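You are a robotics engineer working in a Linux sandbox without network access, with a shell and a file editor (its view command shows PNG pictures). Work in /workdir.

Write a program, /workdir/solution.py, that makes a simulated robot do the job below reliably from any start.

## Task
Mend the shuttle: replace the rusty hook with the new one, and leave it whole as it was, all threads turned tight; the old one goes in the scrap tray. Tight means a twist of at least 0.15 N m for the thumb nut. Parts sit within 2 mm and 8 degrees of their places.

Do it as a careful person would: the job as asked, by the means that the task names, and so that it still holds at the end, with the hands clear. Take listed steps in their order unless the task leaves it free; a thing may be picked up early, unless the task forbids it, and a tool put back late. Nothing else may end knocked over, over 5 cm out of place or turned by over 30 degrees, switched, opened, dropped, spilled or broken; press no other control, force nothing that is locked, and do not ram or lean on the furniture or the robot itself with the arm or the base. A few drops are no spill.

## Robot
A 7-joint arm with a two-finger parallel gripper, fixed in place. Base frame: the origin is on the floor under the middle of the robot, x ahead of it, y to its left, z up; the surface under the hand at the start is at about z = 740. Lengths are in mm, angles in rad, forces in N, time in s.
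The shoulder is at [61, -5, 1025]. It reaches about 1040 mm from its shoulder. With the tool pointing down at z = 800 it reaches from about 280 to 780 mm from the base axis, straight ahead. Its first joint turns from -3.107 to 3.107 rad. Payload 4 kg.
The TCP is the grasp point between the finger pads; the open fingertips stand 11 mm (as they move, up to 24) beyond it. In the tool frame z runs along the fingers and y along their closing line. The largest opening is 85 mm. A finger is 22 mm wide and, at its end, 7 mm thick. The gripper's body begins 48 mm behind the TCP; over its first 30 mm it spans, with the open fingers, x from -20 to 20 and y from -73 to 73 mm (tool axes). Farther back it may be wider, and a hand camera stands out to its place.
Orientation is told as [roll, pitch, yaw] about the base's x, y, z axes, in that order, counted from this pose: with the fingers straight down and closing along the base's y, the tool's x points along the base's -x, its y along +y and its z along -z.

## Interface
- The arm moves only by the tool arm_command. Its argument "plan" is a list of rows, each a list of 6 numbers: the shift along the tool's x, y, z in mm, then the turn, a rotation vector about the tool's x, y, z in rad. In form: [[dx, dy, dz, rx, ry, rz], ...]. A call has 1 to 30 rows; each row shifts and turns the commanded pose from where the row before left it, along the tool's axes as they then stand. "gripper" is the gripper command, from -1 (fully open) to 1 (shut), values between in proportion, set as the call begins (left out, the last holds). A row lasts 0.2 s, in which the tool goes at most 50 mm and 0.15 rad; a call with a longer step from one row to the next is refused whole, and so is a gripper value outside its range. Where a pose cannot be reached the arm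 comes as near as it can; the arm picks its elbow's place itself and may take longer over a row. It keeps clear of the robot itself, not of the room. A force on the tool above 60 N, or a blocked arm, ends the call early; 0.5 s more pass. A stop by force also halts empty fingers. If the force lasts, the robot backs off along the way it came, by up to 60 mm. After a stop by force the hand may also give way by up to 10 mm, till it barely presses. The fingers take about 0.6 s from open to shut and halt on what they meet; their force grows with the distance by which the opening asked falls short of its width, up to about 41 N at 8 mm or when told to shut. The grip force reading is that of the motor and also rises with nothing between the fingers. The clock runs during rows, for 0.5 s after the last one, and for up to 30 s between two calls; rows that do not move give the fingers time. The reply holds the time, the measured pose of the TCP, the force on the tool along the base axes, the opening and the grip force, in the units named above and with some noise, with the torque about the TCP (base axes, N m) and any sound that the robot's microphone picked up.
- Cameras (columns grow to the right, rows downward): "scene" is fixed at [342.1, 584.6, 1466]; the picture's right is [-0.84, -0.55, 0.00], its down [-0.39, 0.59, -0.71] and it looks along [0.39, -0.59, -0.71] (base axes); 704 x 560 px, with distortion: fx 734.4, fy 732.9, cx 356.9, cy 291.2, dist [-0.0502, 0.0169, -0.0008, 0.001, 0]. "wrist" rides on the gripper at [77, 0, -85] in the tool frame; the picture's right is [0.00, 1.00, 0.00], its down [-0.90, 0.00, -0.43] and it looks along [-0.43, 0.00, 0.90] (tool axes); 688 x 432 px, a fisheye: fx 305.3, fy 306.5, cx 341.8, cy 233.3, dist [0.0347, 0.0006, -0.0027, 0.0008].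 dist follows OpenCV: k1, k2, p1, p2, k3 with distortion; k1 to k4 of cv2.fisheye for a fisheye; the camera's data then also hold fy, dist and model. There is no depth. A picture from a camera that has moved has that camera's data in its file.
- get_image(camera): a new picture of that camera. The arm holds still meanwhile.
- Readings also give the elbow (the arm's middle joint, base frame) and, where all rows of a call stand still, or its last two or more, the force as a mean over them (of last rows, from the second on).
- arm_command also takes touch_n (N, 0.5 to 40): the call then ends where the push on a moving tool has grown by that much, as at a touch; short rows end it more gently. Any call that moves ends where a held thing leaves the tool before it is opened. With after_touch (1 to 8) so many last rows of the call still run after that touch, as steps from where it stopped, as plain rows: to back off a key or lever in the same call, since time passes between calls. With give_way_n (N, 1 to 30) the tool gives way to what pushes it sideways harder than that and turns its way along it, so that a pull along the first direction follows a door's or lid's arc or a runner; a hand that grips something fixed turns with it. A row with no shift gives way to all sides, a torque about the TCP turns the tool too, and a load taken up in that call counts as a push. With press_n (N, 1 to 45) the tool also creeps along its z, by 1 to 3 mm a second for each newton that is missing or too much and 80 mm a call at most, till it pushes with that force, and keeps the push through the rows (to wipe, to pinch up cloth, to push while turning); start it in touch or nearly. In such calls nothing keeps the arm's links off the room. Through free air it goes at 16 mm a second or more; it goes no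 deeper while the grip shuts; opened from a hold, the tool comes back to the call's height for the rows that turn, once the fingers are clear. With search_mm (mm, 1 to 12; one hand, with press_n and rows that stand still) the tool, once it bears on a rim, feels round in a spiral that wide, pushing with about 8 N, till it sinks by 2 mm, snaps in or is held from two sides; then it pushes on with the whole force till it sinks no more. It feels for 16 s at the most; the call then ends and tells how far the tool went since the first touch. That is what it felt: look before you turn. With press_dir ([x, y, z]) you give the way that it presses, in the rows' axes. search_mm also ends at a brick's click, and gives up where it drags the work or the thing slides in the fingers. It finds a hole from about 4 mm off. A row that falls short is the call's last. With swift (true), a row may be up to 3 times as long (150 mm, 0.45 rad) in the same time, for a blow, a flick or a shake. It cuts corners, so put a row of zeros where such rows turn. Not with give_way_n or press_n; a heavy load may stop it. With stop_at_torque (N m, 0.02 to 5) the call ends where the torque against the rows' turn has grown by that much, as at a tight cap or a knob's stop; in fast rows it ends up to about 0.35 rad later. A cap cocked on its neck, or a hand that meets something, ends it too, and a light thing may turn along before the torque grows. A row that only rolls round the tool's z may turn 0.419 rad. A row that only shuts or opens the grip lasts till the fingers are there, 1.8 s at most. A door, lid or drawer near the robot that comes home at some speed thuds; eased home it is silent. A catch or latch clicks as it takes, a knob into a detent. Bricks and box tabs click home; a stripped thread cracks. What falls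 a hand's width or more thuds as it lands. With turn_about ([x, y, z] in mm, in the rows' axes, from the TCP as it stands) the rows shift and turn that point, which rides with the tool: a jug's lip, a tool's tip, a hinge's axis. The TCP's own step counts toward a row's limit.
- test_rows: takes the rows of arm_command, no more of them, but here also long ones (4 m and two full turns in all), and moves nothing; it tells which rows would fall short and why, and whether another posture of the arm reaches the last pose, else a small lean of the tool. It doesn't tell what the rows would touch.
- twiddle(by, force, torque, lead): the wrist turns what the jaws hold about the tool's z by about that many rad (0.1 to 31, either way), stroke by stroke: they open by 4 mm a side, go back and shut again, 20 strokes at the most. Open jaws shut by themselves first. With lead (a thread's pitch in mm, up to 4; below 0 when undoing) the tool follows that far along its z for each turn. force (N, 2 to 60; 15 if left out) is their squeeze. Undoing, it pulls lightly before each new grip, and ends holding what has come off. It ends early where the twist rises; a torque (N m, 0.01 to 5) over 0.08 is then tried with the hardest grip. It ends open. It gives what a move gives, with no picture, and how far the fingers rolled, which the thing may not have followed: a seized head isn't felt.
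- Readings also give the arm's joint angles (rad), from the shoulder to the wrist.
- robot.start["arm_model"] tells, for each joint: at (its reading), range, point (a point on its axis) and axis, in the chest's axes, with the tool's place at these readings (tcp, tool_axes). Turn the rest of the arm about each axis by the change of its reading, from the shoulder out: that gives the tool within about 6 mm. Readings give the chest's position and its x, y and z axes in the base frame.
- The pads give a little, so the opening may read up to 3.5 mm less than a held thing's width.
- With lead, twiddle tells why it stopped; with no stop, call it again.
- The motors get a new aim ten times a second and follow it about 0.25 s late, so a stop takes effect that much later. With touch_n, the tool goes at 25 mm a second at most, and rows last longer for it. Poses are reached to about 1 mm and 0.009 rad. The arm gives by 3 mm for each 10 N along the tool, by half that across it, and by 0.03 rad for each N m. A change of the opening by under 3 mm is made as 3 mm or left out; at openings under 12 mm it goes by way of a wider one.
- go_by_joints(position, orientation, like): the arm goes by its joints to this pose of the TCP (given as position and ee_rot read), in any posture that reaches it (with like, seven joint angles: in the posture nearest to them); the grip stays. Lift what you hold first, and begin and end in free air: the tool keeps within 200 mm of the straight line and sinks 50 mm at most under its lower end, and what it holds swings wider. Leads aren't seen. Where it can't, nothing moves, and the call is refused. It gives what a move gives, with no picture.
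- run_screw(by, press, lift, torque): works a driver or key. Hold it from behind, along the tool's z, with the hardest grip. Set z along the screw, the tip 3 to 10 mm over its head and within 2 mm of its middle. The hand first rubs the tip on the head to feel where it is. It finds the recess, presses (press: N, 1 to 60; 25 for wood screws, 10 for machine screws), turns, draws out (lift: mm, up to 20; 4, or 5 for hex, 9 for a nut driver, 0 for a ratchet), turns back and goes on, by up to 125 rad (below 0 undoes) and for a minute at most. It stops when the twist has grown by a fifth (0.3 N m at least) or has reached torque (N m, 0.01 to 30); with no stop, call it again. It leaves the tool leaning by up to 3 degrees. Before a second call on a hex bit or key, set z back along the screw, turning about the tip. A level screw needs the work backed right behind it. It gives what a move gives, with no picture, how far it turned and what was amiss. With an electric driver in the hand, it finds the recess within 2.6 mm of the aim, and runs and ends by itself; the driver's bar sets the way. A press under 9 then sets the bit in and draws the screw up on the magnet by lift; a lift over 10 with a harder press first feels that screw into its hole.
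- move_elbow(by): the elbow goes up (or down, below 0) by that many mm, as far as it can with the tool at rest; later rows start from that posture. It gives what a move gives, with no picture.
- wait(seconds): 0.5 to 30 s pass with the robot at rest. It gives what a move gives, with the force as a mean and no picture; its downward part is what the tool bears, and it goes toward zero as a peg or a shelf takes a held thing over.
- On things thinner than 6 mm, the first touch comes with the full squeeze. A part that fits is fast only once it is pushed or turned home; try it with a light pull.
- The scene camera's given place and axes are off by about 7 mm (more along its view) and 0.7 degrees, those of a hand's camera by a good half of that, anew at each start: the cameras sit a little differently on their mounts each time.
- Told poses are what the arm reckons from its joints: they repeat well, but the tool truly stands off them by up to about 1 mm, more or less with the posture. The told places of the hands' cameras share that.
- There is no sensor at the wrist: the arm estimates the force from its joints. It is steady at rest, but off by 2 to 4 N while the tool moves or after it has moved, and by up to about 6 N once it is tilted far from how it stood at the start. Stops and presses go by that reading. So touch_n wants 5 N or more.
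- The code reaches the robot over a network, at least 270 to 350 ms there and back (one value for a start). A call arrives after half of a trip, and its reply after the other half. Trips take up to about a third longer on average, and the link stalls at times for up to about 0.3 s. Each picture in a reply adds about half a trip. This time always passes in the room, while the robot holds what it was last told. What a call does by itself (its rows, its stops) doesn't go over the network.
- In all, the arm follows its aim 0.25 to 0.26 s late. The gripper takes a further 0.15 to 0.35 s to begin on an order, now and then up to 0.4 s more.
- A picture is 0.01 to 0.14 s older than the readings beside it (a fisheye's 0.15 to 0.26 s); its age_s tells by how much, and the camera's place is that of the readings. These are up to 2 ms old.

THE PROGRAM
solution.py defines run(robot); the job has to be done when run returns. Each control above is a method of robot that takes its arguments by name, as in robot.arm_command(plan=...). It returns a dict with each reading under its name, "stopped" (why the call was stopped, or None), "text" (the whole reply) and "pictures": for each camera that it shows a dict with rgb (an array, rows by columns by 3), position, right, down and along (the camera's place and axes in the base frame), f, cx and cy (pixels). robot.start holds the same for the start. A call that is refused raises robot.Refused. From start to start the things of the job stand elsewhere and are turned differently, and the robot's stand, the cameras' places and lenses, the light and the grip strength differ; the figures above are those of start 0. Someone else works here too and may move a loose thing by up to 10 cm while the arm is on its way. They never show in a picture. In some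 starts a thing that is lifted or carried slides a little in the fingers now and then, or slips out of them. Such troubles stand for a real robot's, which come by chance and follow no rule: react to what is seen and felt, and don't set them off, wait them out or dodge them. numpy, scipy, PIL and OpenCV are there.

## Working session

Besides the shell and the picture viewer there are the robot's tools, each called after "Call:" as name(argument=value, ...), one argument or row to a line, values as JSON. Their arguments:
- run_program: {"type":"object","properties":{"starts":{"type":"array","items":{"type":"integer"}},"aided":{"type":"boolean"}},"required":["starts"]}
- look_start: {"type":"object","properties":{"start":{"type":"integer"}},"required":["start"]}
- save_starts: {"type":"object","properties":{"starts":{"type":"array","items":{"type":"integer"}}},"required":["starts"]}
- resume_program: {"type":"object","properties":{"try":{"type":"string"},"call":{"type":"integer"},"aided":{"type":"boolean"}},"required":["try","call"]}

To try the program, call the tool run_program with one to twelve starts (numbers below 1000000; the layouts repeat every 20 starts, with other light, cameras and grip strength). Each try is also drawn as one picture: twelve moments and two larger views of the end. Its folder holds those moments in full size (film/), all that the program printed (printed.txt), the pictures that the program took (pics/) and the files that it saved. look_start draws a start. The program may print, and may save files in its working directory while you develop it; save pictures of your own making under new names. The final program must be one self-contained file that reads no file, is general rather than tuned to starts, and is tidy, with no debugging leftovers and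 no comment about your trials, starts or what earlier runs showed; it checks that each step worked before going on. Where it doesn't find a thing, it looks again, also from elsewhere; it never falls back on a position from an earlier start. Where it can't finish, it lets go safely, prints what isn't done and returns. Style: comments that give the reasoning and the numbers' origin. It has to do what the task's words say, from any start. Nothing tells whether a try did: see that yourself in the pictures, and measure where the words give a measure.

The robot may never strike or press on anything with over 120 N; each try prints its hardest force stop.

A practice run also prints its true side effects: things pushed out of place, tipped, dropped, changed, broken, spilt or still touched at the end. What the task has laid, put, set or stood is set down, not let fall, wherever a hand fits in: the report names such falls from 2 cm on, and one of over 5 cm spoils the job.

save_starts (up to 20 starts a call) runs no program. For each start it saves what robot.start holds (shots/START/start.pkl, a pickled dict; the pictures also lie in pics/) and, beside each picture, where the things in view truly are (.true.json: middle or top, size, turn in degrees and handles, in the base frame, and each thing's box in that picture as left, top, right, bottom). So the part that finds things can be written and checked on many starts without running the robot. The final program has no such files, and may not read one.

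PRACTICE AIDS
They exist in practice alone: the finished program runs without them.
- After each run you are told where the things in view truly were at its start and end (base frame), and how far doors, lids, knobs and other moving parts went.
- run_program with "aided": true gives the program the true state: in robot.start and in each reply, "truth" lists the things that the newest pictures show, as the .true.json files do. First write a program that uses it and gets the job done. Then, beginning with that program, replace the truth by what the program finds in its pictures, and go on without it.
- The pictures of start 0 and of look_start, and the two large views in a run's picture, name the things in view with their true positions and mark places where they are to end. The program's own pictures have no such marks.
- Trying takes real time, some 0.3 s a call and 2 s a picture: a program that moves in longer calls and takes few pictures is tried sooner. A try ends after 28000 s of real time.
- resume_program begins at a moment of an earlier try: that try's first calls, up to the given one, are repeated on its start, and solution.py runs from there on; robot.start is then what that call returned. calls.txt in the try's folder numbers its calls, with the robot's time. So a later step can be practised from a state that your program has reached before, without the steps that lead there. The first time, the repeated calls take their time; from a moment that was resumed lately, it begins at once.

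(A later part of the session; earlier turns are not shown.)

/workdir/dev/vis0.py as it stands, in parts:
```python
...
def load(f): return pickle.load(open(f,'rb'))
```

View /workdir/pics/a.png

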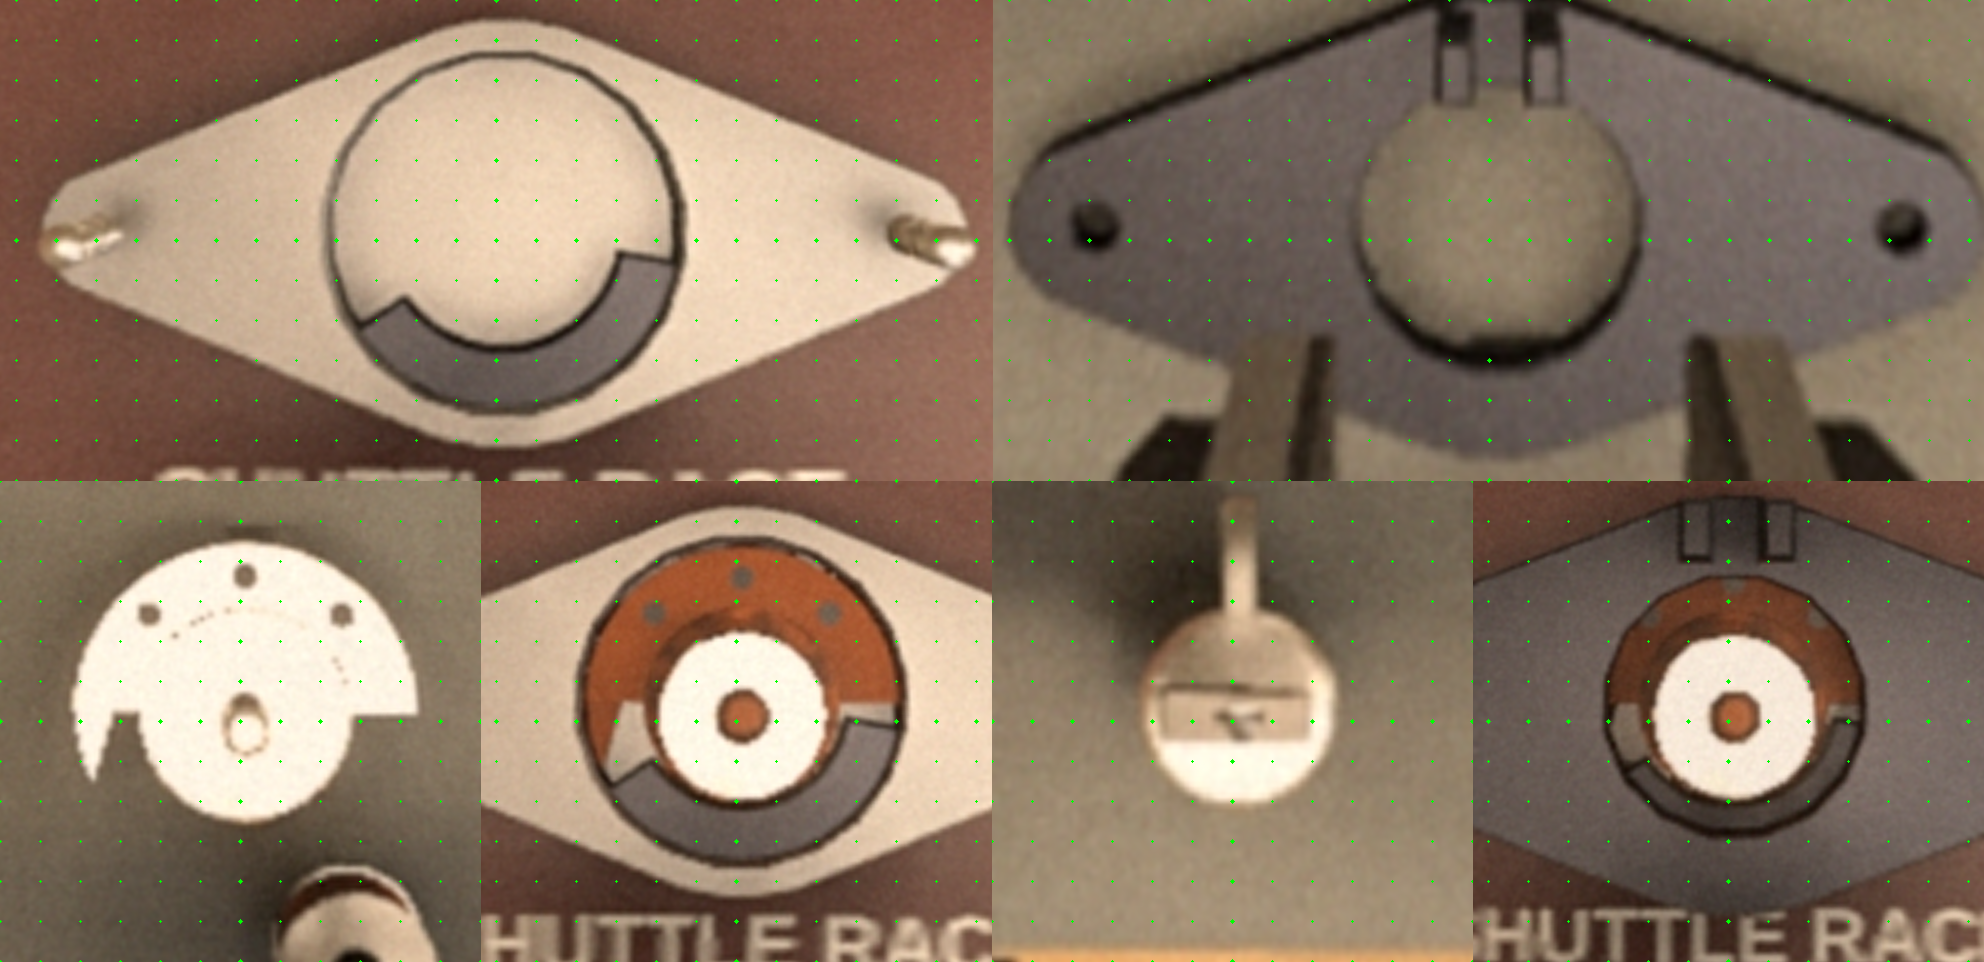

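```bash
cd /workdir; ls; ls dev runs | head -100; cat dev/base.py; nproc; free -g
```

```text
dev
pics
runs
shots
solution.py
start0
dev:
ba.py
ba1.py
base.py
fix1.npy
mont.py
vis0.py

runs:
002_start2
003_start1
004_start1
005_start1
006_start1
007_start1
008_start1
009_start1
010_start0
010_start10
010_start13
010_start14
010_start17
010_start19
010_start2
010_start23
010_start26
010_start4
010_start5
010_start8
011_start0
011_start10
011_start11
011_start12
011_start15
011_start16
011_start18
011_start2
011_start3
011_start6
011_start7
011_start9
import numpy as np, cv2, pickle
from scipy.spatial.transform import Rotation as Rot
np.set_printoptions(suppress=True, precision=2, linewidth=200)
DOWN = np.diag([-1.0, 1.0, -1.0])
def rot_of(rpy): return Rot.from_euler('xyz', rpy).as_matrix() @ DOWN
def short(r): return ' | '.join(l for l in r['text'].split('\n') if not l.startswith(('chest','elbow','pictures','joint','mean force'))).replace('position','p').replace('contact_force','F').replace('ee_rot','r').replace('torque:','M:').replace('grip_force','gf').replace('opening:','w:')
def G(w): return float(np.clip(1 - 2*w/85., -1, 1))
def ext(w): return 24.6 - (57.15-np.sqrt(57.15**2-(w/2-5)**2))*0.95
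def YAW(y): return [0,0,np.pi+y]
Y=YAW(0)
class Arm:
    def __init__(s, robot):
        s.r = robot; s.last = robot.start; s.sync()
    def sync(s):
        s.p = np.array(s.last['position'], float); s.R = rot_of(s.last["ee_rot"]); s.n=0
    def learn(s):
        s.n=min(s.n+1,8)
        s.p=s.p+(np.array(s.last['position'])-s.p)/s.n
        s.R=Rot.from_rotvec(Rot.from_matrix(rot_of(s.last['ee_rot'])@s.R.T).as_rotvec()/s.n).as_matrix()@s.R
    def rows(s, p, R, step=45., turn=0.14):
        p = np.array(p,float)
        rv = Rot.from_matrix(s.R.T @ R).as_rotvec()
        n = max(1, int(np.ceil(max(np.linalg.norm(p - s.p) / step, np.linalg.norm(rv) / turn))))
        out = []; Rc = s.R.copy(); dR = Rot.from_rotvec(rv / n).as_matrix()
        for i in range(n):
            out.append([*map(float, Rc.T @ (p - s.p) / n), *map(float, rv / n)]); Rc = Rc @ dR
        return out
    def go(s, p, R=None, step=40., say=True, free=True, **kw):
        R = s.want if R is None else (rot_of(R) if np.ndim(R)==1 else R)
        s.want=R
        rows = s.rows(p, R, step)
        for i in range(0, len(rows), 30):
            s.last = s.r.arm_command(plan=rows[i:i+30], **kw)
            if s.last['stopped']: break
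        if s.last['stopped'] or 'out of reach' in s.last['text'] or 'press_n' in kw: s.sync()
        else:
            s.p = np.array(p, float); s.R = R
            if free: s.learn()
        if say: print('GO', np.round(p,1), kw, s.last['stopped'], short(s.last))
        return s.last
    def cmd(s, **kw):
        s.last = s.r.arm_command(**kw); print('CMD', {k:v for k,v in kw.items() if k!='plan'}, s.last['stopped'], short(s.last))
        if s.last['stopped'] or 'press_n' in kw: s.sync()
        return s.last
    def grip(s, w, n=1):
        return s.cmd(plan=[[0]*6]*n, gripper=G(w))
    def tw(s, **kw):
        s.last=s.r.twiddle(**kw); print('TW',kw,s.last['stopped'],short(s.last),[k for k in s.last if k not in s.r.start]); s.sync(); return s.last
    def pic(s, name, cam='wrist'):
        r = s.r.get_image(camera=cam)
        p = r['pictures'][cam]
        pickle.dump({'last':{k:v for k,v in s.last.items() if k in ('position','ee_rot','opening')},'pic':p,'r':{k:v for k,v in r.items() if k not in('pictures','scene','wrist')}}, open(f'{name}.pkl','wb'))
        return r
    def home(a,p):
        q1=np.arctan2(p[1],p[0]-60)
        a.last=a.r.go_by_joints(position=[float(v) for v in p],orientation=[0,0,np.pi],like=[q1,0.6,0,1.3,0,1.25,-q1]); print(short(a.last))
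        a.p=np.array(p,float); a.R=a.want=rot_of(Y); a.n=8
def truth(r, name):
    return [t for t in r['truth'] if t['name']==name]
def T(r,*names):
    for t in r.get('truth',[]):
        if t['name'] in names: print('   T',t['name'],t.get('centre'),t.get('size'),t.get('yaw'),t.get('tilt'),t.get('foot_top_z'))
def unwind(a, yaw=0.0, p=None):
    """roll to a yaw, the way that keeps joint 7 in range"""
    q7=a.last['joint angles'][6]
    now=a.last['ee_rot'][2]
    d=(np.pi+yaw-now+np.pi)%(2*np.pi)-np.pi
    if abs(q7+d)>3.0: d-=np.sign(q7+d)*2*np.pi
    print('unwind',q7,d)
    p=a.p.copy() if p is None else p
    a.go(p,[0,0,now+d/2]); a.go(p,YAW(yaw))
def park(a,x,y,z,w,up=850):
    a.go([x,y,up]); a.go([x,y,z+8]); a.go([x,y,z-4],step=2,touch_n=6); a.grip(w); a.go([x,y,up])
def trial(a,x,y,seat,clear,offs,name):
    for dx,dy in offs:
        a.go([x+dx,y+dy,seat+clear+3],say=False); a.go([x+dx,y+dy,seat+clear+2.5],say=False)
        r=a.go([x+dx,y+dy,seat-3],step=1.5,touch_n=6,say=False)
        print('TRY',name,dx,dy,np.array(r['position'])-[x,y,seat],r['contact_force'],r['stopped'] and r['stopped'][:30],r['t'])
        if r['position'][2]>seat+1.5:
            r=a.cmd(plan=[[0]*6]*2,press_n=8,search_mm=4)
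            print('   SEARCH',np.array(r['position'])-[x,y,seat])
        a.go(a.p+[0,0,clear+3],step=4,say=False)
    T(a.pic(name),name)
2
               total        used        free      shared  buff/cache   available
Mem:               3           0           3           0           0           3
Swap:              0           0           0
```

```bash
cd /workdir; cat dev/vis0.py; cat dev/ba.py; cat dev/mont.py; cat solution.py | tail -80
```

```text
import numpy as np, cv2, pickle, glob
from scipy.spatial.transform import Rotation as Rot
from scipy.optimize import least_squares
np.set_printoptions(suppress=True, precision=2, linewidth=200)
DOWN = np.diag([-1.0, 1.0, -1.0])
class View:
    def __init__(s, pic, fix=np.zeros(7)):
        s.pic=pic; s.rgb=pic['rgb'].astype(np.float32); s.set(fix)
        s.soft=cv2.GaussianBlur(np.sqrt(s.rgb+8)*16,(0,0),0.7)
    def set(s,fix):
        p=s.pic; A=np.array([p['right'],p['down'],p['along']]).T
        s.place=np.array(p['position'])+A@fix[:3]; s.axes=A@Rot.from_rotvec(fix[3:6]).as_matrix(); s.k=1+fix[6]
    def project(s,P):
        p=s.pic; q=(P-s.place)@s.axes
        r=np.hypot(q[...,0],q[...,1])+1e-9; t=np.arctan2(r,q[...,2]); k=p['dist']; t2=t*t
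        d=s.k*t*(1+t2*(k[0]+t2*(k[1]+t2*(k[2]+t2*k[3]))))/r
        return np.stack([p['cx']+p['f']*d*q[...,0],p['cy']+p['fy']*d*q[...,1]],-1)
    def ortho(s,c,z,hx,hy,res):
        xs=np.arange(hx,-hx-1e-6,-res); ys=np.arange(hy,-hy-1e-6,-res)
        X,Y=np.meshgrid(xs+c[0],ys+c[1],indexing='ij')
        uv=s.project(np.stack([X,Y,X*0+z],-1)).astype(np.float32)
        return cv2.remap(s.rgb,uv[...,0],uv[...,1],cv2.INTER_CUBIC)
def arc(cx,cy,z,r,a0=0,a1=360,ds=1.5):
    n=max(8,int(np.radians(a1-a0)*r/ds)); return arcn(cx,cy,z,r,a0,a1,n)
def arcn(cx,cy,z,r,a0,a1,n):
    a=np.radians(a0+(np.arange(n)+.5)/n*(a1-a0))
    return np.c_[cx+r*np.cos(a),cy+r*np.sin(a),0*a+z,np.cos(a),np.sin(a),0*a]
def linen(p,q,z,n):
    p=np.array(p,float);q=np.array(q,float); t=(np.arange(n)+.5)/n; d=(q-p)/np.linalg.norm(q-p)
    return np.c_[p+t[:,None]*(q-p),0*t+z,0*t+d[1],0*t-d[0],0*t]
def placed(M,pose):
    R=Rot.from_rotvec([0,0,pose[3]]).as_matrix()
    return M[:,:3]@R.T+pose[:3], M[:,3:]@R.T
def edges(v,P,N,reach):
    u=v.project(P); t=v.project(P+0.2*np.cross([0,0,1],N))-u
    n=np.c_[t[:,1],-t[:,0]]; n/=np.linalg.norm(n,axis=1)[:,None]
    s=np.arange(-reach-1,reach+1.01,0.25)
    g=(u[:,None]+s[None,:,None]*n[:,None]).astype(np.float32)
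    prof=cv2.remap(v.soft,g[...,0],g[...,1],cv2.INTER_CUBIC)
    G=np.linalg.norm(prof[:,4:]-prof[:,:-4],axis=2); s=s[2:-2]
    pk=(G[:,1:-1]>=G[:,:-2])&(G[:,1:-1]>G[:,2:])
    sc=np.where(pk,G[:,1:-1]*np.exp(-0.5*(s[1:-1]/reach*1.3)**2),0)
    i=sc.argmax(1)+1; k=np.arange(len(u))
    a,b,c=G[k,i-1],G[k,i],G[k,i+1]
    off=s[i]+0.25*np.clip(0.5*(a-c)/(a-2*b+c-1e-9),-.5,.5)
    w=np.clip((b-4)/10,0,1)*(sc.max(1)>0)
    return u+off[:,None]*n,n,w,off
def load(f): return pickle.load(open(f,'rb'))
from vis0 import *
import json,sys
D0=dict(pz=14.,px=50.,py=75.,nz=51.,nr=12.,hr=2.6,kz=48.,kr=12.3,ny=50.)
def model(d):
    M=[linen((d['px'],-66),(d['px'],66),d['pz'],40),linen((-d['px'],66),(-d['px'],-66),d['pz'],40),
       linen((42,d['py']),(-42,d['py']),d['pz'],30),linen((-42,-d['py']),(42,-d['py']),d['pz'],30)]
    for s in (1,-1): M+=[arcn(0,s*d['ny'],d['nz'],d['nr'],0,360,48),arcn(0,s*d['ny'],d['nz'],d['hr'],0,360,12)]
    M+=[arcn(0,0,d['kz'],d['kr'],20,340,40)]
    return np.vstack(M)
starts=sorted(glob.glob('../runs/011_start*'))
free=['pz','px','py','nr','hr','kz','kr']
res=[]
for R in starts:
    ds=[load(f'{R}/v{i}.pkl') for i in range(6)]; vs=[View(d['pic']) for d in ds]
    c=[t for t in ds[0]['r']['truth'] if t['name']=='race cover'][0]['centre']
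    # start: align nuts by colour-free search on the camera offset
    x=np.r_[np.zeros(7),c[0],c[1],0,[D0[k] for k in free]]
    def unpack(x):
        d=dict(D0); d.update(zip(free,x[10:])); return x[:7],np.array([x[7],x[8],753,x[9]]),model(d)
    for it,reach in enumerate([14,12,10,8,6,4,3,2,1.5,1.5]):
        fix,pose,M=unpack(x); P,N=placed(M,pose); obs=[]
        for v in vs: v.set(fix); obs.append(edges(v,P,N,reach))
        def f(x):
            fix,pose,M=unpack(x); P,N=placed(M,pose); out=[]
            for v,(e,n,w,_) in zip(vs,obs): v.set(fix); out.append(w*((v.project(P)-e)*n).sum(1))
            out.append((x[10:]-[D0[k] for k in free])*(0.1 if it>4 else 30)); out.append([x[6]*(10 if it>4 and len(sys.argv)>1 else 1e4)])
            return np.concatenate(out)
        r=least_squares(f,x,loss='cauchy' if it>3 else 'soft_l1',f_scale=max(0.3,reach/4),x_scale='jac',max_nfev=8); x=r.x
    print(R[-7:],'t',x[:3],'r',x[3:6]*1000,'k%.3f'%x[6],'c',x[7:9]-c[:2],'%.2f'%np.degrees(x[9]),x[10:],'med %.2f'%np.median(abs(r.fun)))
    res.append(x); np.save(R+'/fix.npy',x)
print(free,np.mean(res,0)[10:],np.std(res,0)[10:])
import sys,pickle,cv2,numpy as np
# usage: mont.py out cols scale crop(l,t,r,b|-) files...
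out,cols,sc,crop=sys.argv[1],int(sys.argv[2]),float(sys.argv[3]),sys.argv[4]
ims=[]
for f in sys.argv[5:]:
    im=pickle.load(open(f,'rb'))['pic']['rgb'][:,:,::-1] if f.endswith('pkl') else cv2.imread(f)
    if crop!='-':
        l,t,r,b=map(int,crop.split(',')); im=im[t:b,l:r]
    im=cv2.resize(np.ascontiguousarray(im),None,fx=sc,fy=sc,interpolation=cv2.INTER_CUBIC if sc>=1 else cv2.INTER_AREA)
    cv2.putText(im,f.split('/')[-1][:-4],(4,16),0,0.55,(0,255,0),2)
    ims.append(im)
h=max(i.shape[0] for i in ims); w=max(i.shape[1] for i in ims)
ims=[np.pad(i,((0,h-i.shape[0]),(0,w-i.shape[1]),(0,0))) for i in ims]
while len(ims)%cols: ims.append(ims[0]*0)
cv2.imwrite(out,np.vstack([np.hstack(ims[i:i+cols]) for i in range(0,len(ims),cols)]))
            if free: s.learn()
        if say: print('GO', np.round(p,1), kw, s.last['stopped'], short(s.last))
        return s.last
    def cmd(s, **kw):
        s.last = s.r.arm_command(**kw); print('CMD', {k:v for k,v in kw.items() if k!='plan'}, s.last['stopped'], short(s.last))
        if s.last['stopped'] or 'press_n' in kw: s.sync()
        return s.last
    def grip(s, w, n=1):
        return s.cmd(plan=[[0]*6]*n, gripper=G(w))
    def tw(s, **kw):
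        s.last=s.r.twiddle(**kw); print('TW',kw,s.last['stopped'],short(s.last),[k for k in s.last if k not in s.r.start]); s.sync(); return s.last
    def pic(s, name, cam='wrist'):
        r = s.r.get_image(camera=cam)
        p = r['pictures'][cam]
        pickle.dump({'last':{k:v for k,v in s.last.items() if k in ('position','ee_rot','opening')},'pic':p,'r':{k:v for k,v in r.items() if k not in('pictures','scene','wrist')}}, open(f'{name}.pkl','wb'))
        return r
    def home(a,p):
        q1=np.arctan2(p[1],p[0]-60)
        a.last=a.r.go_by_joints(position=[float(v) for v in p],orientation=[0,0,np.pi],like=[q1,0.6,0,1.3,0,1.25,-q1]); print(short(a.last))
        a.p=np.array(p,float); a.R=a.want=rot_of(Y); a.n=8
def truth(r, name):
    return [t for t in r['truth'] if t['name']==name]
def T(r,*names):
    for t in r.get('truth',[]):
        if t['name'] in names: print('   T',t['name'],t.get('centre'),t.get('size'),t.get('yaw'),t.get('tilt'),t.get('foot_top_z'))
def unwind(a, yaw=0.0, p=None):
    """roll to a yaw, the way that keeps joint 7 in range"""
    q7=a.last['joint angles'][6]
    now=a.last['ee_rot'][2]
    d=(np.pi+yaw-now+np.pi)%(2*np.pi)-np.pi
    if abs(q7+d)>3.0: d-=np.sign(q7+d)*2*np.pi
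    print('unwind',q7,d)
    p=a.p.copy() if p is None else p
    a.go(p,[0,0,now+d/2]); a.go(p,YAW(yaw))
def park(a,x,y,z,w,up=850):
    a.go([x,y,up]); a.go([x,y,z+8]); a.go([x,y,z-4],step=2,touch_n=6); a.grip(w); a.go([x,y,up])
def trial(a,x,y,seat,clear,offs,name):
    for dx,dy in offs:
        a.go([x+dx,y+dy,seat+clear+3],say=False); a.go([x+dx,y+dy,seat+clear+2.5],say=False)
        r=a.go([x+dx,y+dy,seat-3],step=1.5,touch_n=6,say=False)
        print('TRY',name,dx,dy,np.array(r['position'])-[x,y,seat],r['contact_force'],r['stopped'] and r['stopped'][:30],r['t'])
        if r['position'][2]>seat+1.5:
            r=a.cmd(plan=[[0]*6]*2,press_n=8,search_mm=4)
            print('   SEARCH',np.array(r['position'])-[x,y,seat])
        a.go(a.p+[0,0,clear+3],step=4,say=False)
    T(a.pic(name),name)
def view(a,x,y,z,yaw,off,name,**kw):
    a.go([x-off*np.cos(yaw),y-off*np.sin(yaw),z],YAW(yaw),say=False,**kw); return a.pic(name)
def where(r,name):
    t=truth(r,name)
    return (t[0]['centre'],t[0]['yaw'],t[0]['tilt']) if t else None
def carry(a,name,tag,path):
    for i,p in enumerate(path):
        r=a.go(p,say=False)
        print('  carry',tag,r['t'],r['position'],r['opening'],r['stopped'],[l for l in r['text'].split('\n') if 'sound' in l or 'hear' in l])
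        if i in (0,len(path)-1):
            r=a.pic(f'{tag}{i}'); w=where(r,name); print('   in hand',w and (np.array(w[0])-a.last['position'],w[1:]))
def put(a,x,y,z,w):
    a.go([x,y,z+5],say=False); r=a.go([x,y,z-4],step=2,touch_n=6,say=False); print('  put',r['position'][2]-z,r['opening']); a.grip(w); a.go([x,y,z+50],say=False)
def run(robot):
    import sys; sys.stdout=open('log.txt','w',buffering=1)
    a = Arm(robot)
    c = np.array(truth(robot.start,'race cover')[0]['centre']); x,y=c[:2]
    a.home([x-60,y,950]); a.pic('v0')
    view(a,x,y,845,0,35,'v1'); view(a,x,y,845,1.5,35,'v2'); view(a,x,y,900,1.5,20,'v3'); view(a,x,y,900,-1.5,20,'v4'); view(a,x,y,845,-1.5,35,'v5')
    a.go([x-30,y-100,845],Y,gripper=G(10),say=False); a.go([x-30,y-100,784],say=False); a.go([x-30,y-100,772],step=1.5,touch_n=6)
    a.go([x-30,y-100,850],say=False)
    a.go([x,y,850],gripper=G(36),say=False); a.go([x,y,816.5],step=15,say=False); a.grip(15); a.pic('hg')
    carry(a,'bobbin holder','h',[[x,y,838],[x-20,y+120,838],[x-20,y+120,800]]); put(a,x-20,y+120,784.3,36)
    view(a,x-20,y+120,825,0,35,'hp')
    view(a,x,y,845,0,35,'v6',gripper=G(30))
    a.go([x,y,845],say=False); a.go([x,y,816],step=15,say=False); a.grip(11); a.pic('bg')
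    carry(a,'shuttle bobbin','b',[[x,y,840],[x-55,y-110,840],[x-55,y-110,800]]); put(a,x-55,y-110,784,30)
    r=view(a,x-30,y-130,825,0,35,'bp',gripper=G(16))
    (hx,hy,hz),yw,_=where(r,'new hook'); yw=np.radians(yw+90); hx-=4*np.cos(yw); hy-=4*np.sin(yw)
    print('hook',hx,hy,hz,yw)
    a.go([hx,hy,825],YAW(yw),say=False); a.go([hx,hy,hz+23],step=15,say=False); a.grip(0); a.pic('kg')
    carry(a,'new hook','k',[[hx,hy,825],[hx-30,hy-80,825],[hx-30,hy-80,800]]); put(a,hx-30,hy-80,785,16)
    view(a,hx,hy-40,825,0,35,'kp')
    view(a,x,y-130,950,0,60,'o1',gripper=-1); view(a,x,y+130,950,0,60,'o2')
```

```bash
cd /workdir; python3 dev/mont.py pics/a.png 2 1 - runs/011_start0/v0.pkl runs/011_start0/v1.pkl runs/011_start0/v2.pkl runs/011_start0/o1.pkl runs/011_start0/o2.pkl runs/011_start0/kp.pkl; python3 -c "
import pickle
d=pickle.load(open('shots/0/start.pkl','rb'))
print(d.keys()); print(d['text']); print({k:(v if k!='rgb' else v.shape) for k,v in d['pictures']['wrist'].items()}); print({k:(v if k!='rgb' else v.shape) for k,v in d['pictures']['scene'].items()})
d=pickle.load(open('runs/011_start0/o1.pkl','rb'))
for t in d['r']['truth']: print(t)
"
```

```text
dict_keys(['stopped', 'text', 't', 'position', 'ee_rot', 'contact_force', 'torque', 'opening', 'grip_force', 'joint angles', 'elbow', 'chest position', 'chest axes', 'pictures', 'arm_model'])
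t: 0.0
position: [452.3, -83.5, 1064.7]
ee_rot: [-0.002, -0.002, 0.001]
contact_force: [0.0, 0.0, 0.0]
torque: [0.0, 0.0, 0.0]
opening: 85.1
grip_force: 0.0
joint angles: [0.096, 0.223, 0.394, 1.557, -0.086, 1.377, -2.834]
elbow: [156.0, 3.0, 1434.9]
chest position: [0.1, 0.0, 1024.8]
chest axes: [[1.0, 0.0004, 0.0], [-0.0004, 1.0, 0.0], [0.0, 0.0, 1.0]]
{'position': array([ 374.8,  -83.1, 1149.4]), 'right': array([-3.e-03,  1.e+00, -5.e-04]), 'down': array([0.9022, 0.003 , 0.4314]), 'along': array([ 0.4314,  0.001 , -0.9022]), 'f': 305.3, 'cx': 341.8, 'cy': 233.3, 'fy': 306.5, 'dist': array([ 0.0347,  0.0006, -0.0027,  0.0008]), 'model': 'fisheye', 'age_s': 0.22, 'rgb': (432, 688, 3)}
{'position': array([ 342.1,  584.6, 1466. ]), 'right': array([-0.8376, -0.5463,  0.    ]), 'down': array([-0.3855,  0.591 , -0.7086]), 'along': array([ 0.3871, -0.5935, -0.7056]), 'f': 734.4, 'cx': 356.9, 'cy': 291.2, 'fy': 732.9, 'dist': array([-0.0502,  0.0169, -0.0008,  0.001 ,  0.    ]), 'model': 'radial', 'age_s': 0.114, 'rgb': (560, 704, 3)}
{'name': 'new hook', 'centre': [674.0, -175.0, 762.0], 'size': [43.0, 35.0, 17.0], 'yaw': -89.0, 'tilt': 0, 'foot_top_z': [753.0, 770.0]}
{'name': 'shuttle bobbin', 'centre': [653.0, -56.0, 759.0], 'size': [20.0, 20.0, 12.0], 'yaw': -90.0, 'tilt': 0, 'foot_top_z': [753.0, 765.0]}
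{'name': 'race cover', 'centre': [708.0, 55.0, 792.0], 'size': [122.0, 58.0, 15.0], 'yaw': -90.0, 'tilt': 0, 'foot_top_z': [785.0, 800.0]}
{'name': 'bobbin holder', 'centre': [695.0, 175.0, 761.0], 'size': [25.0, 38.0, 16.0], 'yaw': -90.0, 'tilt': 0, 'foot_top_z': [753.0, 769.0]}
{'name': 'thumb nut', 'centre': [708.0, 105.0, 797.0], 'size': [24.0, 24.0, 14.0], 'yaw': -90.0, 'tilt': 0, 'foot_top_z': [790.0, 804.0]}
{'name': 'thumb nut', 'centre': [708.0, 5.0, 797.0], 'size': [24.0, 24.0, 14.0], 'yaw': -90.0, 'tilt': 0, 'foot_top_z': [790.0, 804.0]}
{'name': 'rusty hook', 'centre': [711.0, 55.0, 788.0], 'size': [43.0, 35.0, 17.0], 'yaw': -88.0, 'tilt': 0, 'foot_top_z': [779.0, 796.0]}
{'name': 'scrap', 'top': [710.0, 280.0, 757.0], 'size': [104.0, 84.0], 'yaw': -90.0}
{'name': 'shuttle race', 'centre': [708.0, 55.0, 776.0], 'size': [150.0, 100.0, 46.0], 'yaw': -90.0, 'tilt': 0, 'foot_top_z': [753.0, 799.0]}
{'name': 'shuttle repair board', 'centre': [770.0, 55.0, 750.0], 'size': [620.0, 300.0, 21.0], 'yaw': -90.0, 'tilt': 0, 'foot_top_z': [740.0, 761.0]}
{'name': 'scrap tray', 'centre': [710.0, 280.0, 764.0], 'size': [110.0, 90.0, 22.0], 'yaw': -90.0, 'tilt': 0, 'foot_top_z': [753.0, 775.0]}
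{'name': 'shuttle leaflet', 'centre': [1041.0, 50.0, 873.0], 'size': [420.0, 193.0, 265.0], 'yaw': -90.0, 'tilt': 0, 'foot_top_z': [740.0, 1005.0]}
```

View /workdir/pics/a.png

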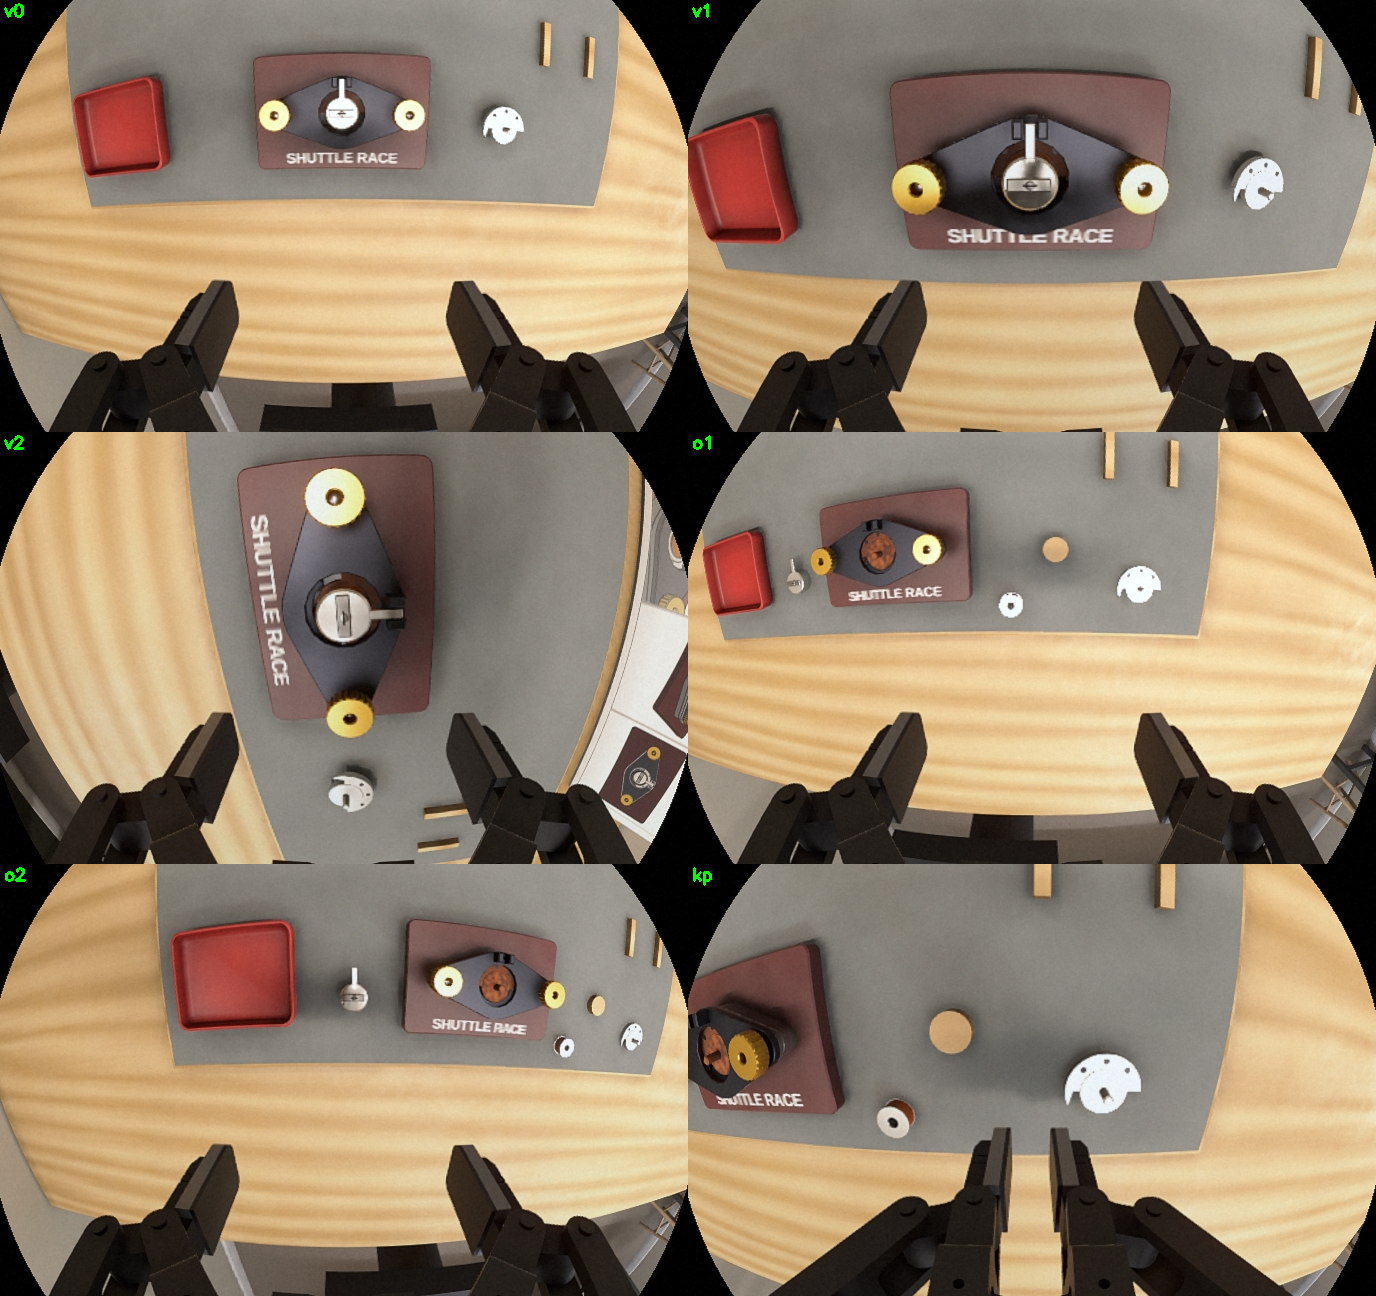

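```bash
cd /workdir; python3 -c "
import pickle,json,glob,numpy as np
for s in range(20):
    d=pickle.load(open(f'shots/{s}/start.pkl','rb'))
    T={}
    for f in glob.glob(f'shots/{s}/pics/*.true.json'):
        j=json.load(open(f)); j=j if isinstance(j,list) else j.get('things',j)
        for t in j: T[t['name']]=t
    c=T['shuttle race']['centre']; tr=T['scrap tray']['centre']
    sh=np.array(d['arm_model']['joints'][1]['point']) if isinstance(d['arm_model'],dict) and 'joints' in d['arm_model'] else None
    print(s,c,tr,'%.0f'%np.hypot(tr[0]-61,tr[1]+5),d['position'],d['ee_rot'],d['chest position'])
print(d['arm_model'])
"; grep -h "reach" runs/0{10,11}*/log.txt | head
```

```text
Traceback (most recent call last):
  File "<string>", line 9, in <module>
    c=T['shuttle race']['centre']; tr=T['scrap tray']['centre']
                                      ~^^^^^^^^^^^^^^
KeyError: 'scrap tray'
grep: runs/010*/log.txt: No such file or directory
```

```bash
cd /workdir; python3 -c "
import pickle,json,glob,numpy as np
for s in range(20):
    d=pickle.load(open(f'shots/{s}/start.pkl','rb'))
    T={}
    for f in glob.glob(f'shots/{s}/pics/*.true.json'):
        j=json.load(open(f)); j=j if isinstance(j,list) else j.get('things',j)
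        for t in j: T[t['name']]=t
    c=T['shuttle race']['centre']; tr=T.get('scrap tray',{'centre':[c[0]+2,c[1]+225,0]})['centre']
    print(s,c,tr,'%.0f'%np.hypot(tr[0]-61,tr[1]+5),d['position'],d['ee_rot'],d['chest position'],T['shuttle race']['yaw'])
print(d['arm_model'])
"; ls runs/011_start0; grep -l "reach" runs/011*/*.txt | head
```

```text
0 [708.0, 55.0, 776.0] [710.0, 280.0, 0] 709 [452.3, -83.5, 1064.7] [-0.002, -0.002, 0.001] [0.1, 0.0, 1024.8] -90.0
1 [608.0, -45.0, 776.0] [610.0, 180.0, 764.0] 579 [459.4, -24.7, 1018.0] [0.0, -0.002, -0.002] [0.1, -0.0, 1024.9] -90.0
b0.pkl
b2.pkl
bg.pkl
bp.pkl
calls.txt
film
film.png
fix.npy
h0.pkl
h2.pkl
hg.pkl
hp.pkl
k0.pkl
k2.pkl
kg.pkl
kp.pkl
log.txt
o1.pkl
o2.pkl
pics
printed.txt
solution.py
v0.pkl
v1.pkl
v2.pkl
v3.pkl
v4.pkl
v5.pkl
v6.pklTraceback (most recent call last):
  File "<string>", line 9, in <module>
    c=T['shuttle race']['centre']; tr=T.get('scrap tray',{'centre':[c[0]+2,c[1]+225,0]})['centre']
      ~^^^^^^^^^^^^^^^^
KeyError: 'shuttle race'
```

```bash
cd /workdir; python3 -c "
import pickle,json,glob,numpy as np
for s in range(20):
    d=pickle.load(open(f'shots/{s}/start.pkl','rb'))
    T={}
    for f in glob.glob(f'shots/{s}/pics/*.true.json'):
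        j=json.load(open(f)); j=j if isinstance(j,list) else j.get('things',j)
        for t in j: T[t['name']]=t
    b=T.get('shuttle repair board'); c=[b['centre'][0]-62,b['centre'][1]] if b else None
    print(s,c,c and '%.0f'%np.hypot(c[0]+2-61,c[1]+225+5),d['position'],d['ee_rot'],d['chest position'],b and b['yaw'], len(T))
print(d['arm_model'])
"; python3 dev/mont.py pics/a.png 5 0.42 - $(for i in $(seq 0 19); do echo shots/$i/pics/000_wrist.png; done)
```

```text
0 None None [452.3, -83.5, 1064.7] [-0.002, -0.002, 0.001] [0.1, 0.0, 1024.8] None 7
1 [608.0, -45.0] 579 [459.4, -24.7, 1018.0] [0.0, -0.002, -0.002] [0.1, -0.0, 1024.9] -90.0 9
2 None None [262.4, 377.7, 1043.2] [0.0, 0.0, 0.002] [-0.0, -0.1, 1024.7] None 6
3 None None [454.6, 297.7, 1040.1] [0.002, 0.0, 0.002] [0.1, 0.0, 1024.8] None 8
4 [658.0, 5.0] 643 [459.6, 15.7, 1038.3] [0.0, -0.001, -0.002] [0.1, 0.2, 1024.8] -90.0 9
5 [608.0, 105.0] 643 [426.9, 170.2, 1014.5] [0.0, 0.0, 0.0] [0.0, -0.1, 1024.8] -90.0 9
6 None None [348.7, 299.7, 1101.1] [0.0, 0.0, 0.0] [0.1, 0.3, 1024.7] None 6
7 [608.0, -45.0] 579 [443.5, -122.0, 1041.1] [0.0, 0.0, 0.002] [0.1, 0.3, 1024.8] -90.0 9
8 None None [319.7, 348.1, 1034.4] [0.0, 0.0, 0.0] [-0.3, 0.1, 1024.7] None 6
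9 [608.0, 55.0] 619 [532.5, -91.7, 1022.7] [0.0, 0.0, 0.004] [-0.2, -0.1, 1024.8] -90.0 8
10 None None [485.2, -244.5, 1027.0] [0.0, 0.0, 0.0] [0.0, -0.0, 1024.6] None 7
11 None None [437.7, -322.1, 1063.7] [0.0, 0.0, 0.002] [0.1, -0.1, 1024.8] None 6
12 [608.0, 55.0] 619 [459.5, 18.9, 1039.8] [0.0, 0.0, 0.0] [-0.1, -0.1, 1024.7] -90.0 9
13 None None [346.7, 254.4, 1056.0] [-0.002, 0.002, -0.002] [0.1, -0.2, 1024.8] None 6
14 None None [278.3, 356.6, 1028.1] [0.0, 0.0, 0.0] [0.2, -0.0, 1024.7] None 7
15 None None [331.3, -307.5, 1036.3] [0.0, 0.0, 0.0] [-0.1, -0.1, 1024.7] None 6
16 None None [329.0, 321.6, 1079.9] [0.0, 0.0, 0.0] [0.1, -0.2, 1024.9] None 7
17 None None [426.6, -328.9, 1003.5] [0.0, 0.004, 0.003] [-0.1, 0.1, 1024.7] None 6
18 None None [349.7, 297.2, 1053.5] [-0.002, 0.0, 0.002] [-0.1, -0.1, 1024.8] None 7
19 None None [354.1, 307.2, 1056.2] [0.0, 0.0, 0.0] [0.1, 0.1, 1024.7] None 7
{'at': [0.73601, 0.28641, -0.0918, 1.48772, 0.02618, 1.36904, 2.31256], 'range': [[-3.05433, 3.05433], [-2.19911, 2.19911], [-3.05433, 3.05433], [0.03491, 2.53073], [-3.05433, 3.05433], [-2.04204, 2.04204], [-3.05433, 3.05433]], 'point': [[60.0, 0.0, -128.4], [63.6, -4.0, 0.0], [111.9, 31.2, 201.8], [151.3, 75.4, 403.8], [284.5, 230.3, 362.1], [354.5, 307.0, 340.9], [354.2, 307.1, 173.4]], 'axis': [[0.0, 0.0, 1.0], [-0.6713, 0.7412, 0.0], [-0.2093, -0.1896, -0.9593], [-0.7337, 0.679, 0.0259], [-0.6616, -0.7225, 0.2007], [-0.7375, 0.6754, 0.0003], [0.0005, 0.0, 1.0]], 'slides': [False, False, False, False, False, False, False], 'tcp': [354.2, 307.1, 31.4], 'tool_axes': [[-1.0, -0.0004, 0.0005], [-0.0004, 1.0, 0.0], [-0.0005, 0.0, -1.0]]}
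```

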